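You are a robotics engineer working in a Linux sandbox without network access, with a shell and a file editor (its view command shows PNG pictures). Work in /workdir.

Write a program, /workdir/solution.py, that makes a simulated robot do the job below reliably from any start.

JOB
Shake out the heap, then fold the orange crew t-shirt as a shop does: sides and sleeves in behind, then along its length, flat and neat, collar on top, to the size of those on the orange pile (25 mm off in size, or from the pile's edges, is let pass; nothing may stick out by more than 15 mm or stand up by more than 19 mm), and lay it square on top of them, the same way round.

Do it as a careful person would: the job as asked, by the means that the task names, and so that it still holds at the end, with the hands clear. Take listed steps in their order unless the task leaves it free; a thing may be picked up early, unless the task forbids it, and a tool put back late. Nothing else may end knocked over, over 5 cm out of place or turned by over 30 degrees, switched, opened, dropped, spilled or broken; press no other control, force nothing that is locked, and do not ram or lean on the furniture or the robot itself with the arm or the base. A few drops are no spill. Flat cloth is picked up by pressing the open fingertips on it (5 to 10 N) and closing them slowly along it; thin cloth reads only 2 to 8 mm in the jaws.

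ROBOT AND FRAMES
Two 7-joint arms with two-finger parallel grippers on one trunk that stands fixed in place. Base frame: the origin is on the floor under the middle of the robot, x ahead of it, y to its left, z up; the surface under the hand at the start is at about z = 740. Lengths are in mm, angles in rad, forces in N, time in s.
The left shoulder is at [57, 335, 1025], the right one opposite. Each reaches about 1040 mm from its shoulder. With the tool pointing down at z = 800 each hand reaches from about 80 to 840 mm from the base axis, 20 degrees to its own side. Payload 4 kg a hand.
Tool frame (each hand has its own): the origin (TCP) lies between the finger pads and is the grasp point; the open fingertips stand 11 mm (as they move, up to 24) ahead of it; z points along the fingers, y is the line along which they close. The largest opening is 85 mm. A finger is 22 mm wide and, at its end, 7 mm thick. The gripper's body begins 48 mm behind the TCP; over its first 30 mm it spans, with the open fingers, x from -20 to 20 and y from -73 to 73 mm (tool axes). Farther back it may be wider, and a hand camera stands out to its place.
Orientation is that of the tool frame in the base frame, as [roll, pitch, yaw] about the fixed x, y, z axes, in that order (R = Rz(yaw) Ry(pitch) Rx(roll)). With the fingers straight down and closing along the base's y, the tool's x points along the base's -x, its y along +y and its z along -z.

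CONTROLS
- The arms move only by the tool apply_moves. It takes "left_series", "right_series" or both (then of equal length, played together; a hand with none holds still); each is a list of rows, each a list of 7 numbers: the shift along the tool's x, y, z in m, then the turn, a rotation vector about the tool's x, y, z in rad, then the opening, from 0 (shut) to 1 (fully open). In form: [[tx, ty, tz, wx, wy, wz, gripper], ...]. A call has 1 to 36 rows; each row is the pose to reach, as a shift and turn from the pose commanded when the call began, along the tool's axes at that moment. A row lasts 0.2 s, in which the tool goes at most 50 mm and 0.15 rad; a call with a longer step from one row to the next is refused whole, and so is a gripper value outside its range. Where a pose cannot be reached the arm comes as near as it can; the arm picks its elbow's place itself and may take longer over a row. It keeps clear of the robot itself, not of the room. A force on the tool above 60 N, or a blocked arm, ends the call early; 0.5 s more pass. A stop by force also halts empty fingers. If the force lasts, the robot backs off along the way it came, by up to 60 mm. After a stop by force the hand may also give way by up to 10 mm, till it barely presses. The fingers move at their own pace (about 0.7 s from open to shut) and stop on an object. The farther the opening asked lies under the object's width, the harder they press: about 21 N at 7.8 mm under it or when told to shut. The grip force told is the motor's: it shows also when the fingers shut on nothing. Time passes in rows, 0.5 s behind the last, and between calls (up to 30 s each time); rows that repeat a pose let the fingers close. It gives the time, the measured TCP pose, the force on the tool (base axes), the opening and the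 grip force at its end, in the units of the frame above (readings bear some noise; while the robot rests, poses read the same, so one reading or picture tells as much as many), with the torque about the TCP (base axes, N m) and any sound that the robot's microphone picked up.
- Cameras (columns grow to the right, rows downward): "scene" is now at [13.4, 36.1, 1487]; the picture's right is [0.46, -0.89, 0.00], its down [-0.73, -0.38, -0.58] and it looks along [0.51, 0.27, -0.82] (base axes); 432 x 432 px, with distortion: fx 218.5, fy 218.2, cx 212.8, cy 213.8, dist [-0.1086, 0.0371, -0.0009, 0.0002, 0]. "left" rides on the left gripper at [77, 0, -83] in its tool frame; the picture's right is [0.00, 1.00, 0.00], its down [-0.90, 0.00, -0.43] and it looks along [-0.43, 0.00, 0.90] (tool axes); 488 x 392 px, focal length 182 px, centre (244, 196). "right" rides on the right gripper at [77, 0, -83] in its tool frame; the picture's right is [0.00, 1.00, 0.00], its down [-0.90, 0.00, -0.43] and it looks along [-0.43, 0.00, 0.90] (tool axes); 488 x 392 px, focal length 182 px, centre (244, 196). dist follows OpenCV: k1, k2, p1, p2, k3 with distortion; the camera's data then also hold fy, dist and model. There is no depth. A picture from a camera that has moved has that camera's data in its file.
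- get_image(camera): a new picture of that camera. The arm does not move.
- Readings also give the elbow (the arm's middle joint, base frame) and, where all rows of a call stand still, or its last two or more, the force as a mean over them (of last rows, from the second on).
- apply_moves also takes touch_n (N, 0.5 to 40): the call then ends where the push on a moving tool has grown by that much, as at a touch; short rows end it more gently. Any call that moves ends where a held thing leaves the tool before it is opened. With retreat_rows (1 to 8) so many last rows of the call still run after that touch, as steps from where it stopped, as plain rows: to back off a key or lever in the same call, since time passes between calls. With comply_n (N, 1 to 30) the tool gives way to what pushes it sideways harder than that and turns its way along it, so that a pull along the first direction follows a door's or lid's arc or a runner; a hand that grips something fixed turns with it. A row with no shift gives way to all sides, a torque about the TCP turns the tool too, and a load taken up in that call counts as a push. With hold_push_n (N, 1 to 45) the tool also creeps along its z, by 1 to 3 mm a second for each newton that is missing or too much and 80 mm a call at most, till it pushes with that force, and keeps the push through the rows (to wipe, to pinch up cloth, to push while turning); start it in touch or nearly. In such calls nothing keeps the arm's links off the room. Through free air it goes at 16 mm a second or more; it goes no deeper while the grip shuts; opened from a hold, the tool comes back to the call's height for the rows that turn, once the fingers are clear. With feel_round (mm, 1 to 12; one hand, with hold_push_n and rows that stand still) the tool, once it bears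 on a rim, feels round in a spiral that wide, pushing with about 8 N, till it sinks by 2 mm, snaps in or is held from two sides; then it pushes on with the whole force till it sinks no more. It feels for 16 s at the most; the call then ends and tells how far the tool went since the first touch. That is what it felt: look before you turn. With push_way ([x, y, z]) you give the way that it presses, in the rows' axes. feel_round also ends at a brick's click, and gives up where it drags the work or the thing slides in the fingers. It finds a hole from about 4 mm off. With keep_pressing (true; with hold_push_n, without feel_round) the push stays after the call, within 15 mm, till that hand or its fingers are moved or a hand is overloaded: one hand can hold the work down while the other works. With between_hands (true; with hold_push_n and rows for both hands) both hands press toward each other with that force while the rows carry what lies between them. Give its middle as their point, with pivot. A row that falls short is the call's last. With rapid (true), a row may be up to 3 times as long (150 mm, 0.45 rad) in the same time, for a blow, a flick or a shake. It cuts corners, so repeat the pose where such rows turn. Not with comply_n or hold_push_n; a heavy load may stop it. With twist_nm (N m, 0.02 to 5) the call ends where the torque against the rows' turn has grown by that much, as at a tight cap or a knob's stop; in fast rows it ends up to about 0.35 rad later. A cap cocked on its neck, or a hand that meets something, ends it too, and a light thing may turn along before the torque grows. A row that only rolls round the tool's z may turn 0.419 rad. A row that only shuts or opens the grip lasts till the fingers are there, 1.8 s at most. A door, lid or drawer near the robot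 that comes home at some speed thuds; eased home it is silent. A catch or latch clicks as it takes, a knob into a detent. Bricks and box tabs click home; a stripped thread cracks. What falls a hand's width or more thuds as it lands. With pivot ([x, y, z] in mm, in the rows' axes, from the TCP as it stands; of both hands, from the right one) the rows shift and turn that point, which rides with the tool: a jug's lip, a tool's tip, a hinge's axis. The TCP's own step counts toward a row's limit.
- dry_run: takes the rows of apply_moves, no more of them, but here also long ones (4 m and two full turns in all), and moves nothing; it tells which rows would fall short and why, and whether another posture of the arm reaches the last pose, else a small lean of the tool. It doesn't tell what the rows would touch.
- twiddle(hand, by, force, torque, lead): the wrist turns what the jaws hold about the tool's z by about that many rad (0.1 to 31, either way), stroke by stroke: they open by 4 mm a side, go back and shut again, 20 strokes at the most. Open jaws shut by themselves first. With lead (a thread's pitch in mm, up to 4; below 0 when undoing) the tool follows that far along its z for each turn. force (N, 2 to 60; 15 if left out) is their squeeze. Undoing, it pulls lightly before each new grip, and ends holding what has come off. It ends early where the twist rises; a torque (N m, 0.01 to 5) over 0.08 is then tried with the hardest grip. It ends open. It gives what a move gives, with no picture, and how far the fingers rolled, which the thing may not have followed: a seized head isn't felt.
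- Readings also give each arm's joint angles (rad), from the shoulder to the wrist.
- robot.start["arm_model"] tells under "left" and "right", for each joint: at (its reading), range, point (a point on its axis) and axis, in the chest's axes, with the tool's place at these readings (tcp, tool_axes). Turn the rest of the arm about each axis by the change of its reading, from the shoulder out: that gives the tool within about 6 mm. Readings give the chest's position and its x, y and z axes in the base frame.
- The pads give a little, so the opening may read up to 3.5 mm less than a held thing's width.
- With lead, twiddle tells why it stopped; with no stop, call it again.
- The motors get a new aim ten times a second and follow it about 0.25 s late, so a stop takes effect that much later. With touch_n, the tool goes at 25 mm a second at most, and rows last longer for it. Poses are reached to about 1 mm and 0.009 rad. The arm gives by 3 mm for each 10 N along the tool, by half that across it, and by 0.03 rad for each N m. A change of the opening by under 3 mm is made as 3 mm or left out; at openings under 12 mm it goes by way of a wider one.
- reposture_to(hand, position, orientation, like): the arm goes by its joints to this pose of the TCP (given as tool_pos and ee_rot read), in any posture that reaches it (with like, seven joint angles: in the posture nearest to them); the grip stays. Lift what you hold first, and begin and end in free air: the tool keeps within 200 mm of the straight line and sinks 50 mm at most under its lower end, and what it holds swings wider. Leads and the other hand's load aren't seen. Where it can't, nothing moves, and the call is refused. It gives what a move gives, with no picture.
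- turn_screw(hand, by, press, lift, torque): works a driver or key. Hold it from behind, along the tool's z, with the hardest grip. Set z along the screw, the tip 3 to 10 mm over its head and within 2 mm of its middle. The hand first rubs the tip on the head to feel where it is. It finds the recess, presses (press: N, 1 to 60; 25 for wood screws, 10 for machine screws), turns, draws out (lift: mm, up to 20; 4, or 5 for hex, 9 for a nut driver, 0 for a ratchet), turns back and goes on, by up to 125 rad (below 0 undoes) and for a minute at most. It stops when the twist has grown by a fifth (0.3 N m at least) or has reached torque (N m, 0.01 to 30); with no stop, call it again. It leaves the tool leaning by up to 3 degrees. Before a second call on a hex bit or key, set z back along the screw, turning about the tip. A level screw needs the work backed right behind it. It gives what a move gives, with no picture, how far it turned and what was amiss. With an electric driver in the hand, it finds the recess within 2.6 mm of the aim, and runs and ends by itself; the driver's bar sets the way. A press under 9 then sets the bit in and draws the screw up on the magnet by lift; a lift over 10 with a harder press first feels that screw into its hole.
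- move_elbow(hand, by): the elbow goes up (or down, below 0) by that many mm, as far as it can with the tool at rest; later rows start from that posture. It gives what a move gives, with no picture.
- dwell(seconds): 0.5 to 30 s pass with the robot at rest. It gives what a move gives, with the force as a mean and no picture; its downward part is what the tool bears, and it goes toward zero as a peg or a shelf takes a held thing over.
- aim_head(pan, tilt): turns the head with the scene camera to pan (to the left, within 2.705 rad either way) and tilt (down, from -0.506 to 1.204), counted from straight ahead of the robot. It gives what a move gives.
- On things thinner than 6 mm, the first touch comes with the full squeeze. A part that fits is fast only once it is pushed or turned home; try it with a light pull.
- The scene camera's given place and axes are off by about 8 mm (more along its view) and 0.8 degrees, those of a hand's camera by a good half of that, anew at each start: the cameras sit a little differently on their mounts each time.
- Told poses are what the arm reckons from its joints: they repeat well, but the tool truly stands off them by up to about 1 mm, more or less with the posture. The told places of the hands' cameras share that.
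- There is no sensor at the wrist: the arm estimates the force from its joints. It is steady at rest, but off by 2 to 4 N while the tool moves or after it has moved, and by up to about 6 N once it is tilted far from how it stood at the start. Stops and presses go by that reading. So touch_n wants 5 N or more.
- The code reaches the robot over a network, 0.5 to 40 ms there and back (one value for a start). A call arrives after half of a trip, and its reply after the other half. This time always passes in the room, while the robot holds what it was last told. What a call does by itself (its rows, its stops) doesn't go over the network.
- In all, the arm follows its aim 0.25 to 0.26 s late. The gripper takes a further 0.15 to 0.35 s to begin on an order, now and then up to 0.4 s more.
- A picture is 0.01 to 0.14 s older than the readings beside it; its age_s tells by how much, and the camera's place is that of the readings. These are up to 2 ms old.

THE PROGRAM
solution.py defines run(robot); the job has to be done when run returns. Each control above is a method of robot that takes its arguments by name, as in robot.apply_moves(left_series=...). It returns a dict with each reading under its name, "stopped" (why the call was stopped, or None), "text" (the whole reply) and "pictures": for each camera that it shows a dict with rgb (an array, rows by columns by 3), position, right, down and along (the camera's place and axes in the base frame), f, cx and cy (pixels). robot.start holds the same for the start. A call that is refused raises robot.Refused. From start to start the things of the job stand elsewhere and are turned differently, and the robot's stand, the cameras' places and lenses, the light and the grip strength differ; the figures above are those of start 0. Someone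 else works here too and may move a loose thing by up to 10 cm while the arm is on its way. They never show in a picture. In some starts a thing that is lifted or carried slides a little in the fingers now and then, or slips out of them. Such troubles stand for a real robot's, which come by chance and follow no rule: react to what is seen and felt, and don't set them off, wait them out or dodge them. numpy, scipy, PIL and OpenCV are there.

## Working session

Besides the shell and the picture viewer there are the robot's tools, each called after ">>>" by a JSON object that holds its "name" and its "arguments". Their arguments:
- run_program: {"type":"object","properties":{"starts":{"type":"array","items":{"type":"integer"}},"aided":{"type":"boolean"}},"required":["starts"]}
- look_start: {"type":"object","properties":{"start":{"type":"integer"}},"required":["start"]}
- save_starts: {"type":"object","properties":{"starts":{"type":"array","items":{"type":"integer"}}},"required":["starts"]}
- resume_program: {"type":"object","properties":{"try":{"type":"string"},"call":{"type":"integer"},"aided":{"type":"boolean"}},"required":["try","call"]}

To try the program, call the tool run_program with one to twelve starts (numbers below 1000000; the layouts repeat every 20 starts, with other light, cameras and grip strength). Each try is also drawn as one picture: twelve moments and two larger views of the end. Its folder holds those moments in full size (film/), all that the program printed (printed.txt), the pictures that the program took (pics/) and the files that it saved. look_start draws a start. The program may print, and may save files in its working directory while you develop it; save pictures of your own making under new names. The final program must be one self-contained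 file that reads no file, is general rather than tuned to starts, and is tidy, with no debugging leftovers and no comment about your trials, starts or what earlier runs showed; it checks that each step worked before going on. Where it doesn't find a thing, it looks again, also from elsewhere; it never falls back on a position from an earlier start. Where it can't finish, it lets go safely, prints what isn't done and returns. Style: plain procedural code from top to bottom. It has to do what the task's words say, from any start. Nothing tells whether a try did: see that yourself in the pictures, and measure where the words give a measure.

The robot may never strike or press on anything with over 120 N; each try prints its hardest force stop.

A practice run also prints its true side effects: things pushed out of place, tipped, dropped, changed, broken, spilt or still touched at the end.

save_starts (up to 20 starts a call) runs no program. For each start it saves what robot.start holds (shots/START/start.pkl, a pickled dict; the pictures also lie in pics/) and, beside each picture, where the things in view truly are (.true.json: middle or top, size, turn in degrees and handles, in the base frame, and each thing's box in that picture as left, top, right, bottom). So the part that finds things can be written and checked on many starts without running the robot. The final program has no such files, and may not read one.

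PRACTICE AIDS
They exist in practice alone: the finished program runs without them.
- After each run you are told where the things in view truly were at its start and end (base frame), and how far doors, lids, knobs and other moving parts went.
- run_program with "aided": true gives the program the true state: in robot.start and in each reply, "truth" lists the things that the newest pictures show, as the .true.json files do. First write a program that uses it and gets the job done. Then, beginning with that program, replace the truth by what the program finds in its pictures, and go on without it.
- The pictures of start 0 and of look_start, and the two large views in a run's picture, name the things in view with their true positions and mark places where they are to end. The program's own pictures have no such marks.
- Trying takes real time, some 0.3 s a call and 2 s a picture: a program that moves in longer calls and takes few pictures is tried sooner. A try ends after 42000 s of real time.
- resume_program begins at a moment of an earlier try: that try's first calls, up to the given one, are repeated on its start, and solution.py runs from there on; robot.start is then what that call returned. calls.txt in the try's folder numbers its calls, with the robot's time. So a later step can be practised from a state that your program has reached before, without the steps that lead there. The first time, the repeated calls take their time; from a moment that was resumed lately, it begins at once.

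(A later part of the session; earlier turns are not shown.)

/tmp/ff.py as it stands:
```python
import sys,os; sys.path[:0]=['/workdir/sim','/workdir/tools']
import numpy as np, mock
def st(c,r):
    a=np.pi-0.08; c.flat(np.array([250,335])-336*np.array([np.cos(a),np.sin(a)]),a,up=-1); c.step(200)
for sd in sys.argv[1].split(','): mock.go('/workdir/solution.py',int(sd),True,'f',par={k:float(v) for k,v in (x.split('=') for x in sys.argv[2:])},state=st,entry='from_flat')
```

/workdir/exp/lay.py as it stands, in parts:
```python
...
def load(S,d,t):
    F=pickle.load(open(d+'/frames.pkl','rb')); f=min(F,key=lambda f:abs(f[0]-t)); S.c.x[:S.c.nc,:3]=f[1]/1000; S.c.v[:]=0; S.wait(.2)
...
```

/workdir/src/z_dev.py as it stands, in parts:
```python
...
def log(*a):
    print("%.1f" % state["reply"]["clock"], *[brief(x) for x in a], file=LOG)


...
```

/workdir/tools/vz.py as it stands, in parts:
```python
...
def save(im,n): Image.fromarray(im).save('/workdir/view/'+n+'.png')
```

View /workdir/view/h.png

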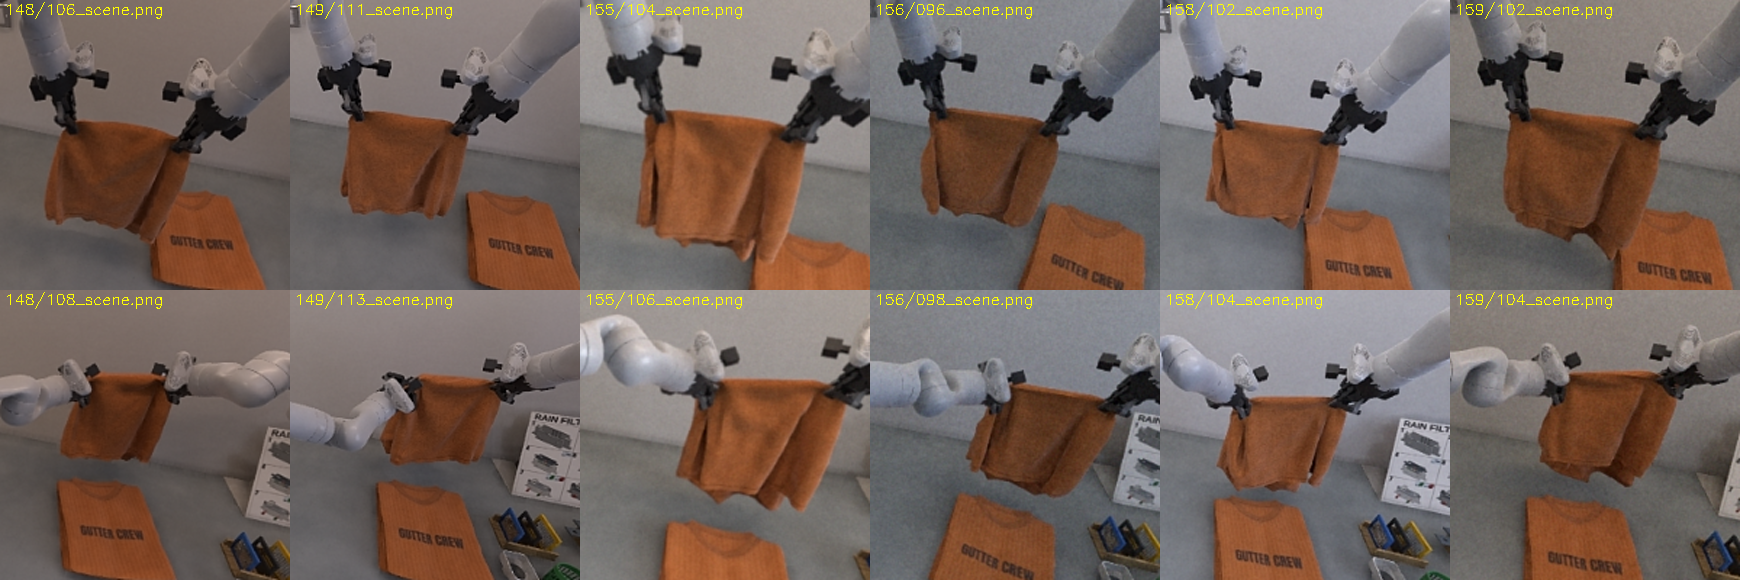

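```bash
cd /workdir; grep -n "VARIANT =" -A4 old/b010/z_dev.py; grep -n "def fold_and_lay" -A25 old/b010/g_run.py; for s in runs/010_*; do echo "== $s"; grep -v "^[0-9.]*   \." $s/log.txt | grep -v " pic " | tail -4 | cut -c1-150; done; for s in runs/011_*; do echo "== $s"; grep -v "^[0-9.]*   \." $s/log.txt | grep -v " pic " | tail -2 | cut -c1-150; done
```

```text
6:VARIANT = [dict(way="e", shoulder=110, sacross=1, grip=80, across=1), dict(way="h", hem=105, hemw=50.0, short=4, grip=118, width=85.0),
7-           dict(way="f", hem=105, hemw=50.0, grip=80, across=1), dict(way="z", grip=100, width=70.0)][int(os.environ.get("VAR", START % 4))]
8-VARIANT.update(over=(0, 0, 200)[START % 3], arch=(0.6, 0.8, 0.45)[START // 4 % 3], sidew=(36.0, 44.0)[START // 2 % 2])
9-LOG = open("log.txt", "w", buffering=1)
10-
53:def fold_and_lay(shirt, fit):
54-    state["folding"] = True  # DEV
55-    for side in (1, -1):
56-        fold_side(shirt, fit, side)
57-        shirt = look()
58-    profile("strip")  # DEV
59-    if VARIANT["way"] != "z":
60-        (fold_collar_over if VARIANT["way"] == "e" else fold_length)(shirt, fit)
61-        shirt = look()
62-        profile("packet")  # DEV
63-    if VARIANT["way"] in "hz":
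64-        carry_by_shoulders(shirt, fit)
65-    else:
66-        lift_onto_pile(shirt, fit, 1 if VARIANT["way"] == "e" else -1)
67-    finale()  # DEV
68-
69-
70-def run(robot):
71-    begin(robot)
72-    setbacks = 0
73-    while True:
74-        try:
75-            if setbacks:
76-                free_hands(keep_one=setbacks % 2 == 1)
77-            fold_and_lay(*shake_out())
78-            return
== runs/010_start112
125.2 lay
129.0 laid
139.8 repose right [0.69,0.12,-0.10,1.35,-0.07,1.27,0.21] [381,29,1193]
139.8 FIT {score=1137 origin=[983,142] angle=0.74 ink=0.00 face=0 area=222 neck=0.73 sh=[0.80,0.95] sl=[0.75,0.43] side=[0.04,0.00] hem=[0.09,0.00]}
== runs/010_start113
108.6 lay
114.4 laid
126.6 repose right [0.65,0.11,-0.15,1.36,-0.07,1.26,0.21] [380,30,1194]
126.6 FIT {score=620 origin=[1059,253] angle=1.53 ink=0.00 face=0 area=247 neck=0.65 sh=[0.93,0.00] sl=[0.21,0.00] side=[0.72,0.00] hem=[0.00,0.00]}
== runs/010_start114
137.9 pinch {left=[930,523] right=[468,580]} 44
150.3 side down
156.7 side -1 {left=[-180,513] right=[-173,71]}
156.7 SETBACK a side does not lie out for folding
== runs/010_start115
7.1 pile {origin=[522,-203] angle=-0.03 size=[361,278] top=779}
8.9 FIT {score=342 origin=[971,386] angle=2.29 ink=0.00 face=0 area=40 neck=0.00 sh=[0.00,0.14] sl=[0.00,0.64] side=[0.00,0.00] hem=[0.00,0.00]}
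10.3 pinch {right=[388,126]} 50
== runs/010_start116
100.2 laid
117.0 repose left [0.02,-0.21,0.18,1.28,-0.02,1.71,0.16] [357,380,1295]
121.5 repose right [0.71,0.11,-0.09,1.36,-0.07,1.27,0.22] [380,29,1193]
121.5 FIT {score=770 origin=[659,-66] angle=-0.10 ink=243 face=0 area=256 neck=0.66 sh=[0.32,0.92] sl=[0.12,0.18] side=[0.34,0.57] hem=[0.00,0.00]}
== runs/010_start117
92.7 pinch {right=[451,97]} 50
111.6 hang right 613
114.5 SETBACK a move was stopped: stopped in row 10 (right hand): the held thing left the tool; the commanded pose is now the measured one
118.4 FIT {score=631 origin=[376,-256] angle=-0.23 ink=63 face=0 area=70 neck=0.37 sh=[0.00,0.85] sl=[0.00,0.75] side=[0.00,0.00] hem=[0.00,0.00]}
== runs/010_start118
193.5 pinch {left=[636,400] right=[624,240]} 64
205.3 over pile
208.4 on pile
216.9 SETBACK a move was stopped: stopped in row 4 (left hand): the arm was blocked (upper arm on something outside); the commanded pose is now the me
== runs/010_start119
125.3 lay
128.6 laid
138.1 repose right [0.67,0.12,-0.14,1.35,-0.07,1.27,0.21] [381,30,1193]
138.1 FIT {score=632 origin=[1089,126] angle=1.16 ink=0.00 face=0 area=198 neck=0.52 sh=[0.77,0.72] sl=[0.19,0.54] side=[0.02,0.00] hem=[0.00,0.00]}
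== runs/010_start120
96.1 span 375 475 442
101.3 lay
107.5 SETBACK a move was stopped: stopped in row 17 (right hand): the force on the tool passed its limit at 60 N (the readings are from after the stop
112.4 FIT {score=633 origin=[948,232] angle=1.25 ink=0.00 face=-1 area=286 neck=0.46 sh=[0.78,0.36] sl=[0.33,0.00] side=[0.19,0.36] hem=[0.02,0.01]}
== runs/010_start121
174.2 packet
174.2 strip [[-194,-142],[132,112]] 319 657
174.2 pinch {left=[318,340] right=[420,102]} 85
178.7 SETBACK a hand could not get to its place
== runs/010_start122
116.0 depth 414
118.3 lay
121.7 laid
126.3 FIT {score=574 origin=[1027,92] angle=0.93 ink=0.00 face=0 area=198 neck=0.62 sh=[0.61,0.68] sl=[0.11,0.10] side=[0.67,0.00] hem=[0.02,0.00]}
== runs/010_start123
125.1 depth 438
127.4 lay
131.1 laid
135.8 FIT {score=1126 origin=[1017,113] angle=0.79 ink=0.00 face=0 area=220 neck=0.74 sh=[0.96,0.55] sl=[0.66,0.29] side=[0.87,0.00] hem=[0.25,0.00]}
== runs/011_start124
142.6 over pile
146.0 on pile
== runs/011_start125
159.3 over pile
162.8 on pile
== runs/011_start126
160.2 over pile
163.8 on pile
== runs/011_start127
129.9 over pile
133.5 on pile
== runs/011_start128
75.5 side {right=[-121,568] left=[33,16]} {left=72 right=124} [-277,-183]
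75.5 SETBACK a side does not lie out for folding
== runs/011_start129
9.4 FIT {score=385 origin=[-82,82] angle=-0.89 ink=0.00 face=None area=38 neck=0.00 sh=[0.00,0.15] sl=[0.00,0.74] side=[0.00,0.00] hem=[0.00,0.00]}
11.1 pinch {right=[509,333]} 50
== runs/011_start130
8.3 FIT {score=387 origin=[-69,80] angle=-0.90 ink=0.00 face=None area=44 neck=0.00 sh=[0.00,0.23] sl=[0.00,0.72] side=[0.00,0.00] hem=[0.00,0.00]}
9.9 pinch {right=[520,337]} 50
== runs/011_start131
104.5 SETBACK a hand could not get to its place
106.3 SETBACK a hand could not get to its place
== runs/011_start132
150.3 over pile
154.0 on pile
== runs/011_start133
79.5 side {right=[54,542] left=[55,20]} {left=95 right=212} [-245,-21]
79.5 SETBACK a side does not lie out for folding
== runs/011_start134
97.8 side {right=[340,514] left=[216,56]} {left=196 right=161} [-57,-135]
97.8 SETBACK a side does not lie out for folding
== runs/011_start135
138.0 pinch {left=[608,241] right=[627,82]} 64
150.2 SETBACK a hand could not get to its place
```

```bash
cd /workdir; python3 tools/stage.py s0 4 "look<shake" left 1 180 1020 -160 660 1.9 746 runs/013_start1*; for d in runs/006_start108 runs/007_start108 runs/009_start100 runs/002_start1; do tail -n 3 $d/log.txt | cut -c1-20,200-400; ls -l --time-style=full-iso $d/pics | awk '{print $7,$9}' | sed -n '2p;$p'; done
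```

```text
00:00:00.000000000 003_scene.json
00:00:00.000000000 005_scene.png
00:00:00.000000000 003_scene.json
00:00:00.000000000 005_scene.png
89.8 DRY every row i
94.0   . trial<run 1
94.0 elbows [79,444,
00:00:00.000000000 000_left.json
00:00:00.000000000 007_right.png
00:00:00.000000000 000_left.json
00:00:00.000000000 000_scene.pngtail: cannot open 'runs/006_start108/log.txt' for reading: No such file or directory
tail: cannot open 'runs/007_start108/log.txt' for reading: No such file or directory
tail: cannot open 'runs/002_start1/log.txt' for reading: No such file or directory
```

View /workdir/view/s0.png

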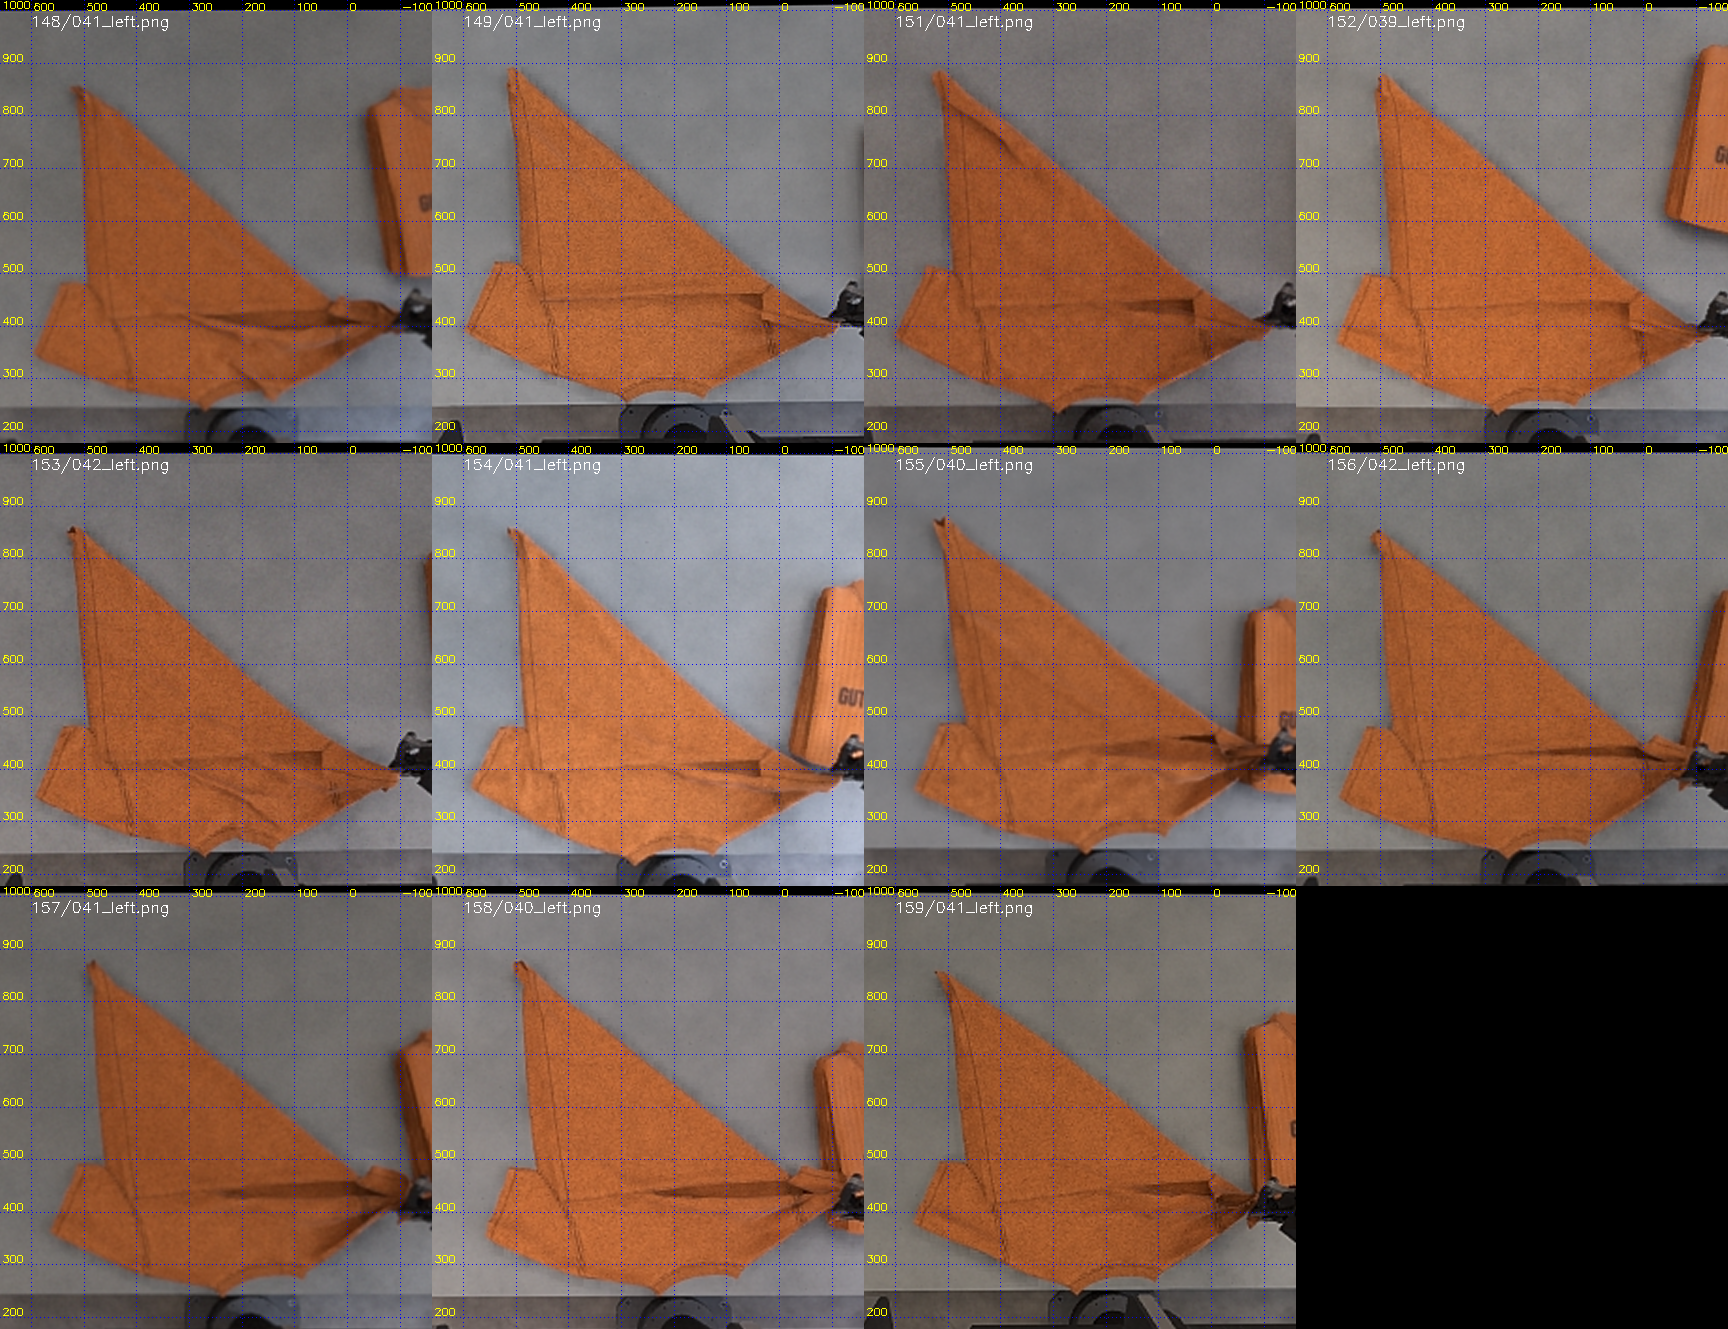

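```bash
cd /workdir; D="runs/013_start148 runs/013_start149 runs/013_start152 runs/013_start153 runs/013_start156 runs/013_start158"; python3 tools/stage.py a0 6 "look<shake" left 1 220 620 -160 180 1.15 760 $D; python3 tools/stage.py a1 6 "fold_right" scene 0 220 1000 -160 350 1.725 746 $D;  python3 tools/stage.py a2 6 "swing_over<fold_over" scene 0 220 1000 -160 350 1.725 746 $D; python3 -c "
from PIL import Image
import numpy as np
a=[np.array(Image.open('view/%s.png'%n)) for n in ('a0','a1','a2')]; w=min(x.shape[1] for x in a)
Image.fromarray(np.vstack([x[:,:w] for x in a])).save('view/h.png')"; for d in $D; do grep "pic scene" $d/log.txt | sed -n '5,8p' | grep -o "^[0-9.]*\|own_corners=[^ ]*" | tr '\n' ' '; echo; done
```

```text
75.3 own_corners=[[863,528,742],[917,118,776],[389,-51,810],[346,562,748]] 76.2 own_corners=[[864,527,742],[916,118,776],[389,-51,824],[346,562,748]] 78.8 own_corners=[[880,526,744],[910,226,761],[369,207,768],[353,557,748]] 92.8 own_corners=[[878,507,761],[906,246,746],[366,256,762],[365,554,762]] 
79.9 own_corners=[[884,487,757],[927,89,774],[404,-69,804],[385,560,748]] 80.7 own_corners=[[884,487,757],[927,89,775],[404,-69,820],[385,559,748]] 83.3 own_corners=[[896,477,757],[925,195,756],[394,243,774],[391,549,748]] 86.4 own_corners=[[895,477,757],[927,162,759],[395,179,774],[391,549,748]] 
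64.1 own_corners=[[823,470,761],[917,92,786],[406,-73,804],[365,561,750]] 64.8 own_corners=[[822,471,760],[917,92,786],[405,-73,819],[365,560,751]] 67.4 own_corners=[[854,454,758],[915,184,762],[380,211,779],[371,552,750]] 70.5 own_corners=[[854,454,758],[912,164,763],[377,144,779],[371,552,750]] 
76.6 own_corners=[[874,508,755],[907,117,771],[394,-66,793],[341,564,742]] 78.1 own_corners=[[874,508,755],[907,117,771],[394,-66,807],[341,564,742]] 80.7 own_corners=[[874,508,755],[897,222,754],[374,239,760],[344,561,742]] 83.9 own_corners=[[874,508,755],[901,168,755],[379,156,760],[344,561,742]] 
71.1 own_corners=[[852,510,755],[909,107,779],[367,-34,803],[337,543,750]] 71.9 own_corners=[[852,510,756],[909,108,780],[366,-34,818],[338,543,750]] 74.7 own_corners=[[860,511,755],[912,198,760],[364,181,757],[340,525,752]] 89.6 own_corners=[[860,490,776],[907,215,749],[361,249,769],[357,521,764]] 
64.0 own_corners=[[865,499,752],[930,106,777],[391,-55,800],[345,524,751]] 64.8 own_corners=[[865,499,752],[930,107,777],[391,-55,815],[345,523,751]] 67.4 own_corners=[[862,507,746],[929,201,760],[381,170,760],[345,505,752]] 69.3 own_corners=[[862,507,746],[931,199,760],[383,189,759],[345,505,752]] 
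```

View /workdir/view/h.png

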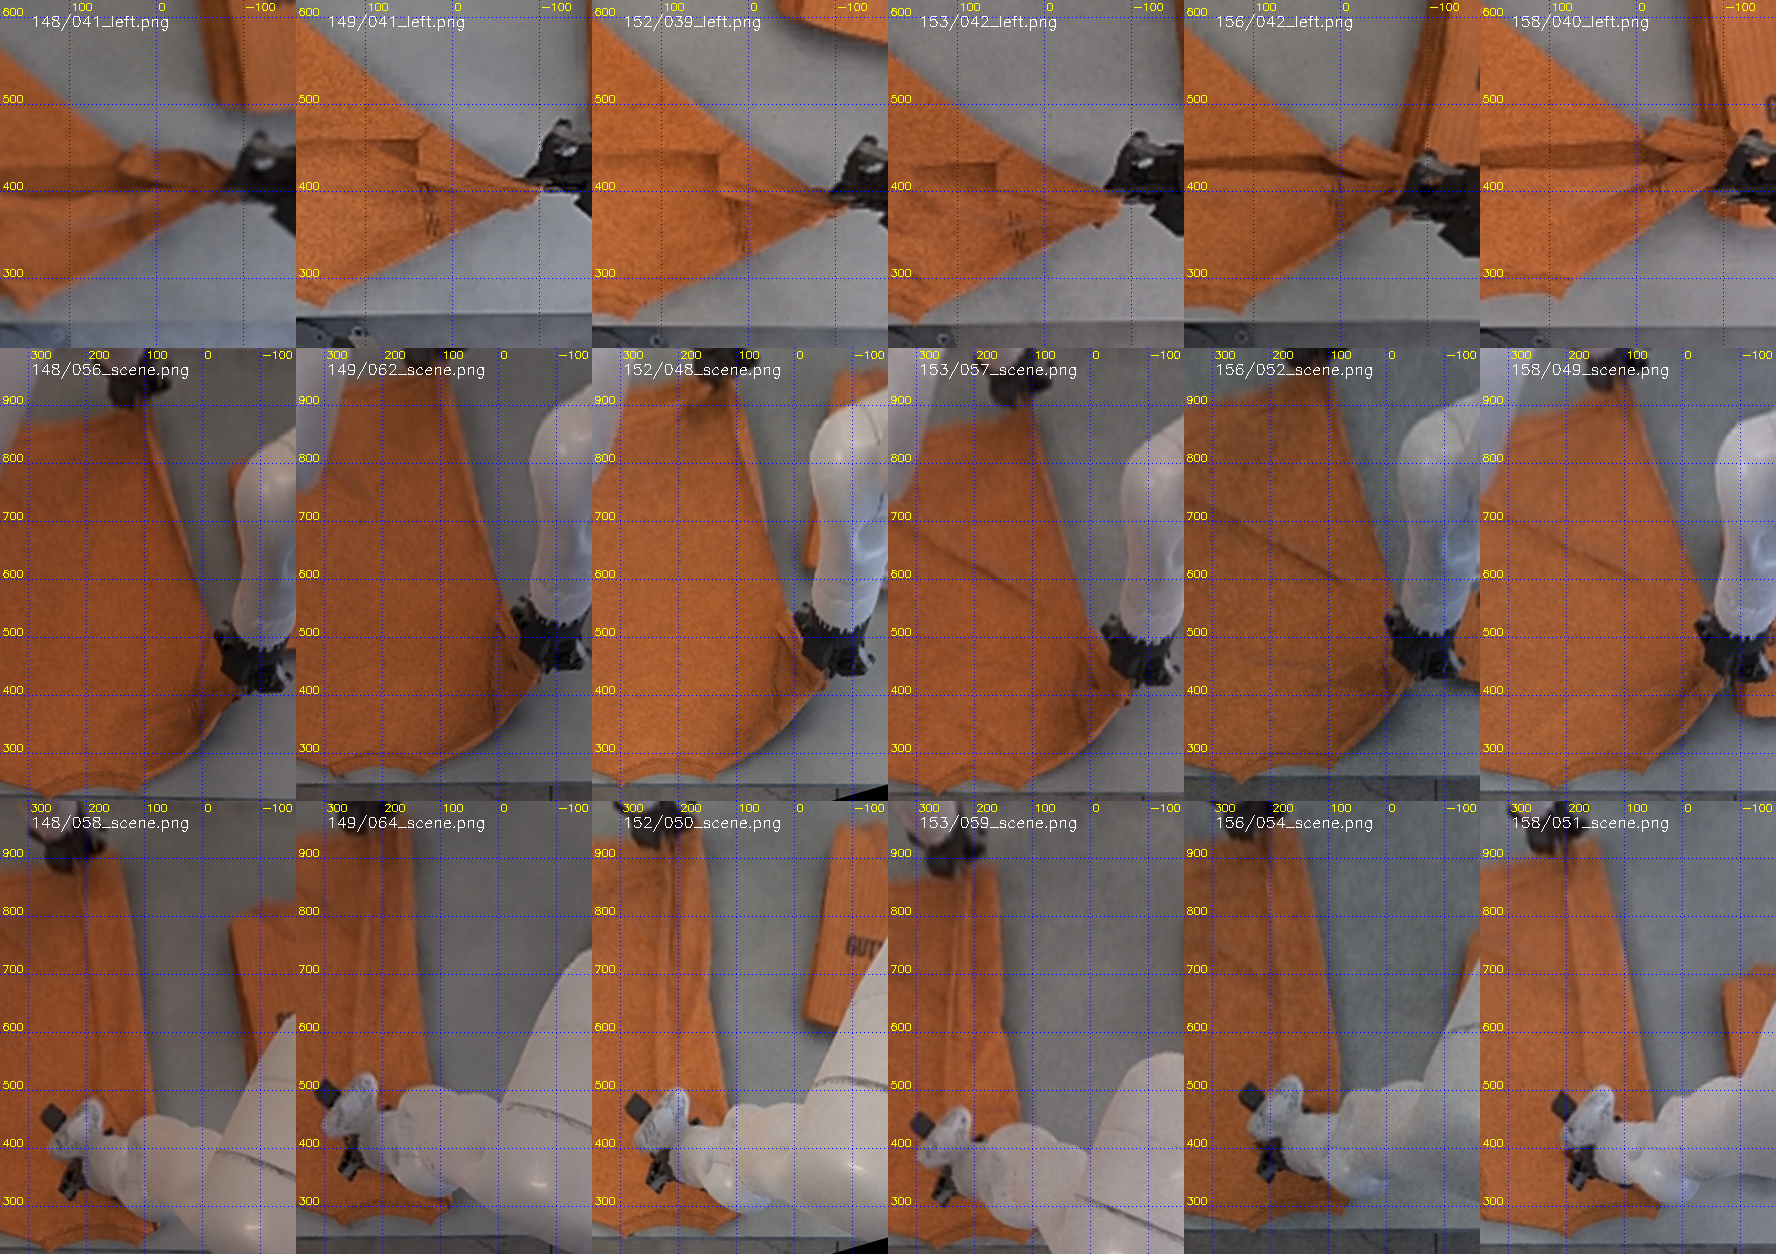

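```bash
cd /workdir; grep "   \. " runs/013_start156/log.txt | sed -E 's/ q\[[^]]*\]//g; s/lag[0-9]+//g; s/, /,/g' | cut -c1-170
```

```text
4.1   . begin<run 12 | l [525,470,1143] F[-2,1,2] w85.1  | r [527,-250,1136] F[-3,2,1] w85.1   t11
6.3   . picture_from_above<find_pile 2 | r [527,-250,1136] F[-2,2,1] w85.1   t22
7.3   . picture_from_above<find_pile 2 | r [467,-243,1136] F[0,1,-1] w85.1   t31
9.7   . look<shake_out 4 | l [308,380,1293] F[-1,0,0] w85.1  | r [373,36,1192] F[-2,0,0] w85.1   t49
12.0   . take_with<take_anywhere 3 | l [480,659,1151] F[-2,1,1] w85.1  | r [391,132,1001] F[0,1,-1] w85.1   t65
14.3   . press_and_shut<pinch 5 | l [480,661,1150] F[-2,-1,2] w85.1  | r [391,132,766] F[0,2,1] w50.4   t337
15.8   . press_and_shut<pinch 2 | r [392,132,768] F[-2,1,4] w6.1   t602
17.9   . press_and_shut<pinch 4 | r [391,133,789] F[-2,2,0] w6.1   t856
20.5   . take_lowest_point<lay_from_far_ends 8 | l [520,640,1080] F[0,1,2] w85.1  | r [450,255,1545] F[-3,0,0] w6.1   t1178
24.2   . shake<take_lowest_point 6 | r [450,255,1545] F[-3,-1,-1] w6.1   t1373
28.1   . take_lowest_point<lay_from_far_ends 13 | l [477,212,1033] F[-2,1,0] w85.1  | r [833,84,1154] F[-4,1,2] w5.1   t1640
30.4   . take_lowest_point<lay_from_far_ends 6 | l [477,212,1033] F[-1,0,1] w85.1   t1756
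32.5   . press_and_shut<pinch 8 | l [573,341,762] F[-1,2,5] w50.9   t1925
34.3   . press_and_shut<pinch 2 | l [573,342,766] F[-2,2,5] w5.6   t2066
35.6   . press_and_shut<pinch 4 | l [573,341,789] F[0,0,1] w4.8   t2176
39.4   . raise_between<lay_from_far_ends 9 | l [522,623,1440] F[-2,0,0] w4.8  | r [523,31,1439] F[-3,-1,0] w5.1   t2469
42.5   . raise_between<lay_from_far_ends 7 | l [522,686,1438] F[-1,-3,0] w4.8  | r [522,-32,1440] F[-3,2,0] w5.1   t2658
45.2   . raise_between<lay_from_far_ends 11 | l [522,686,1439] F[-3,-1,-1] w4.8  | r [521,-32,1440] F[-3,1,0] w5.1   t2807
48.4   . lay_down<lay_from_far_ends 9 | l [365,814,1203] F[-1,-2,1] w4.5  | r [226,112,1204] F[0,2,0] w5.1   t3306
52.2   . lay_down<lay_from_far_ends 12 | l [824,505,792] F[-1,0,1] w4.5  | r [379,-47,826] F[-1,3,-1] w5.1   t3539
53.7   . spread_out<lay_down 1 | l [825,504,772] F[-1,0,0] w4.5   t3631
56.6   . spread_out<lay_down 4 | l [825,504,868] F[0,0,0] w52.0   t3807
60.5   . look<shake_out 7 | l [307,381,1295] F[0,2,0] w85.1   t4014
64.0   . press_and_shut<pinch 9 | l [433,421,772] F[1,0,1] w30.7   t4214
65.7   . press_and_shut<pinch 2 | l [434,421,771] F[0,-1,0] w2.9   t4385
67.8   . press_and_shut<pinch 4 | l [433,421,796] F[-1,-1,1] w2.9   t4680
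71.1   . swing_over<open_flap 14 | l [895,101,803] F[-2,1,3] w2.9   t5111
71.9   . fold_right_side<fold_and_lay 1 | r [379,-47,842] F[0,2,-2] w5.1   t5204
74.7   . swing_over<fold_over 10 | l [890,200,789] F[-1,2,0] w2.9  | r [366,180,788] F[-2,0,1] w5.1   t5486
75.6   . fold_over<fold_right_side 1 | l [889,200,782] F[-2,-1,2] w2.9  | r [366,180,781] F[-2,0,2] w5.1   t5536
77.9   . let_go<fold_over 4 | l [884,238,882] F[-2,1,2] w23.7  | r [361,218,881] F[-2,1,1] w24.0   t5675
81.5   . look<fold_and_lay 7 | l [307,381,1295] F[1,0,1] w85.1  | r [372,36,1193] F[-2,2,-1] w85.1   t5683
84.9   . press_and_shut<pinch 9 | l [836,485,768] F[-2,1,2] w38.4  | r [355,510,766] F[-2,0,2] w38.4   t5713
87.5   . press_and_shut<pinch 2 | l [835,486,768] F[-2,-2,3] w4.0  | r [356,509,766] F[-2,-1,4] w3.5   t5868
89.6   . press_and_shut<pinch 4 | l [835,486,792] F[-1,1,1] w4.0  | r [354,509,789] F[-1,-1,0] w3.5   t5949
92.2   . swing_over<fold_over 10 | l [851,323,792] F[-1,1,0] w4.0  | r [388,206,789] F[-1,1,2] w3.2   t6112
92.9   . fold_over<fold_left_side 1 | l [851,324,785] F[-2,2,3] w4.0  | r [387,207,783] F[-1,1,4] w3.5   t6169
94.7   . let_go<fold_over 4 | l [857,286,884] F[0,0,-2] w24.0  | r [393,167,880] F[-1,1,0] w24.3   t6361
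97.9   . look<fold_and_lay 7 | l [307,380,1295] F[-1,1,0] w85.1  | r [372,37,1192] F[-2,1,1] w85.1   t6398
102.2   . press_and_shut<pinch 9 | l [858,380,768] F[0,0,1] w44.8  | r [896,157,764] F[-3,0,2] w44.5   t6469
104.0   . press_and_shut<pinch 2 | l [858,379,768] F[0,0,2] w2.4  | r [894,157,765] F[-4,2,4] w3.5   t6556
106.1   . press_and_shut<pinch 4 | l [858,380,792] F[-1,0,0] w2.4  | r [895,157,789] F[-4,0,0] w3.2   t6726
110.5   . swing_over<fold_over 14 | l [336,320,804] F[0,2,3] w2.4  | r [353,85,802] F[1,2,1] w3.2   t6989
113.0   . swing_over<fold_over 10 | l [312,302,804] F[0,-1,2] w2.4  | r [341,68,802] F[-1,1,0] w3.2   t7095
113.8   . fold_over<fold_length 1 | l [312,302,796] F[-1,0,2] w2.4  | r [342,69,795] F[-1,2,0] w3.2   t7139
115.3   . let_go<fold_over 4 | l [300,301,798] F[-1,0,2] w24.3  | r [304,63,799] F[0,0,-2] w24.3   t7265
116.7   . let_go<fold_over 4 | l [277,298,896] F[-1,2,0] w24.3  | r [304,65,895] F[-1,0,-2] w24.0   t7343
118.7   . picture_from_above<find_pile 7 | r [467,-241,1137] F[-1,2,-1] w85.1   t7348
121.9   . picture_from_above<lift_onto_pile 9 | l [481,660,1150] F[0,1,0] w85.1  | r [331,213,1135] F[0,3,-1] w85.1   t7356
125.3   . press_and_shut<pinch 10 | l [573,332,765] F[-2,0,6] w64.8  | r [601,113,765] F[0,1,6] w65.3   t7393
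128.2   . press_and_shut<pinch 2 | l [575,332,772] F[-2,2,12] w8.0  | r [601,112,771] F[-3,1,10] w8.3   t7632
129.8   . press_and_shut<pinch 4 | l [574,334,791] F[-2,-2,1] w6.7  | r [600,111,790] F[0,0,-1] w8.3   t7723
134.4   . lift_onto_pile<fold_and_lay 15 | l [552,174,1170] F[1,0,0] w6.7  | r [559,-53,1167] F[-2,1,0] w8.0   t7939
137.9   . lift_onto_pile<fold_and_lay 8 | l [744,-163,1149] F[-2,0,1] w6.7  | r [704,-387,1171] F[-3,3,1] w8.0   t8166
141.4   . lift_onto_pile<fold_and_lay 14 | l [454,-104,826] F[1,0,2] w6.4  | r [393,-319,827] F[0,2,0] w8.0   t8521
143.9   . let_go<lift_onto_pile 4 | l [406,-94,924] F[1,1,2] w30.4  | r [346,-308,926] F[-2,0,-1] w30.1   t8761
146.7   . finale<fold_and_lay 5 | l [500,156,887] F[0,0,0] w85.1  | r [467,-181,1136] F[-2,1,0] w85.1   t8767
148.1   . finale<fold_and_lay 3 | r [468,-301,1137] F[-1,2,0] w85.1   t8773
149.8   . finale<fold_and_lay 4 | r [635,-176,865] F[-1,2,-1] w40.0   t8779
154.1   . finale<fold_and_lay 15 | r [601,-331,866] F[-1,1,-1] w40.0   t9110
156.2   . finale<fold_and_lay 4 | l [500,157,887] F[0,1,2] w85.1  | r [467,-180,1136] F[-1,2,0] w85.1   t9115
157.6   . finale<fold_and_lay 3 | r [468,-301,1137] F[0,2,0] w85.1   t9122
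```

```bash
cd /workdir; python3 - <<'E'
import re,glob
for d in sorted(glob.glob('runs/013_*')):
    out=[]
    L=open(d+'/log.txt').read().split('\n')
    for i,l in enumerate(L):
        if re.match(r'[\d.]+ pinch',l):
            ps=[x for x in L[i+1:i+6] if 'press_and_shut' in x][:3]
            if len(ps)==3:
                hs=re.findall(r'(left|right)=',l)
                f=lambda x,h,p: re.search(r'\| %s .*?F\[(-?\d+), (-?\d+), (-?\d+)\] w([\d.]+)'%h[0],x).group(p)
                out.append('/'.join('%s%s(%s,%s)'%(h[0],f(ps[2],h,4),f(ps[0],h,3),f(ps[1],h,3)) for h in hs))
    print(d[-3:],'  '.join(out))
E
```

```text
148 r7.6(2,6)  l4.0(0,2)  l4.0(1,2)  l2.3(0,1)  l3.6(6,7)/r2.6(-1,0)  l4.3(1,3)/r3.6(-2,0)  l8.9(4,8)/r7.6(6,6)
149 r3.9(0,2)  l4.7(4,5)  l3.9(0,3)  l4.3(0,1)  l3.5(1,1)  l2.3(-1,1)/r2.7(1,0)  l3.1(-1,2)/r3.9(-3,0)  l6.6(5,9)/r6.6(0,7)
150 r4.4(0,3)  l4.0(3,5)
151 r4.0(3,6)  l4.8(6,8)  l4.0(2,3)  l3.2(2,2)  l2.4(0,3)/r3.5(7,5)  l1.9(1,1)/r3.5(4,5)
152 r5.2(2,5)  l6.4(4,5)  l2.4(-3,1)  l3.6(3,4)/r3.6(3,4)  l2.4(2,3)/r2.0(2,1)
153 r4.8(-1,2)  l3.9(3,6)  l3.9(-3,-1)  l2.1(-1,0)
154 r6.1(2,3)  l4.8(4,4)  l4.0(2,1)  l4.4(0,0)  l4.8(0,0)  l4.0(2,4)/r4.8(6,4)  l4.0(0,4)/r4.0(0,2)
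155 r5.5(2,8)  l3.2(6,7)  l2.3(3,2)  l2.3(0,2)/r4.9(4,5)  l2.0(1,3)/r2.0(4,4)  l7.2(8,10)/r7.2(4,13)
156 r6.1(1,4)  l4.8(5,5)  l2.9(1,0)  l4.0(2,3)/r3.5(2,4)  l2.4(1,2)/r3.2(2,4)  l6.7(6,12)/r8.3(6,10)
157 r5.9(-1,4)  l4.5(0,0)  l4.9(1,3)  l5.9(0,1)  l5.2(1,0)  l3.5(5,7)
158 r5.2(1,2)  l3.5(1,0)  l2.9(2,2)  l3.5(0,0)/r2.3(-1,1)  l2.3(1,2)/r4.1(0,2)  l8.1(8,13)/r7.2(4,6)
159 r6.3(-1,5)  l3.8(2,4)  l2.8(3,2)  l2.1(1,2)/r5.6(-1,3)  l2.4(2,3)/r3.8(-3,0)  l7.7(9,13)/r7.3(3,7)
```

```bash
cd /workdir; cat tools/ed.py; cat tools/ff.py; python3 - <<'E'
import pickle,glob
s=pickle.load(open(glob.glob('shots/*/start.pkl')[0],'rb'))
for j in s['arm_model']['left']['joints'] if 'joints' in s['arm_model']['left'] else s['arm_model']['left']: print(j)
E
```

```text
import re
def sub(path, old, new, count=1):
    s=open(path).read()
    assert s.count(old)>=1, (path, old[:60])
    open(path,'w').write(s.replace(old,new,count))
def replace_def(path, name, new):
    s=open(path).read()
    m=re.search(r'^def %s\(.*?(?=^\n\n\S|\Z)'%name, s, re.S|re.M)
    assert m,(path,name)
    open(path,'w').write(s[:m.start()]+new+s[m.end():] if new else s[:m.start()]+s[m.end()+2:])
import sys,os; sys.path[:0]=['/workdir/sim','/workdir/tools']
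import numpy as np, mock
def st(c,r):
    a=np.pi+0.07; c.flat(np.array([930,250])+336*np.array([np.cos(a),np.sin(a)]),a,up=-1); c.step(200)
for sd in sys.argv[1].split(','): mock.go('/workdir/solution.py',int(sd),True,'f',par={k:float(v) for k,v in (x.split('=') for x in sys.argv[2:])},state=st,entry='from_flat')
at
range
point
axis
slides
tcp
tool_axes
```

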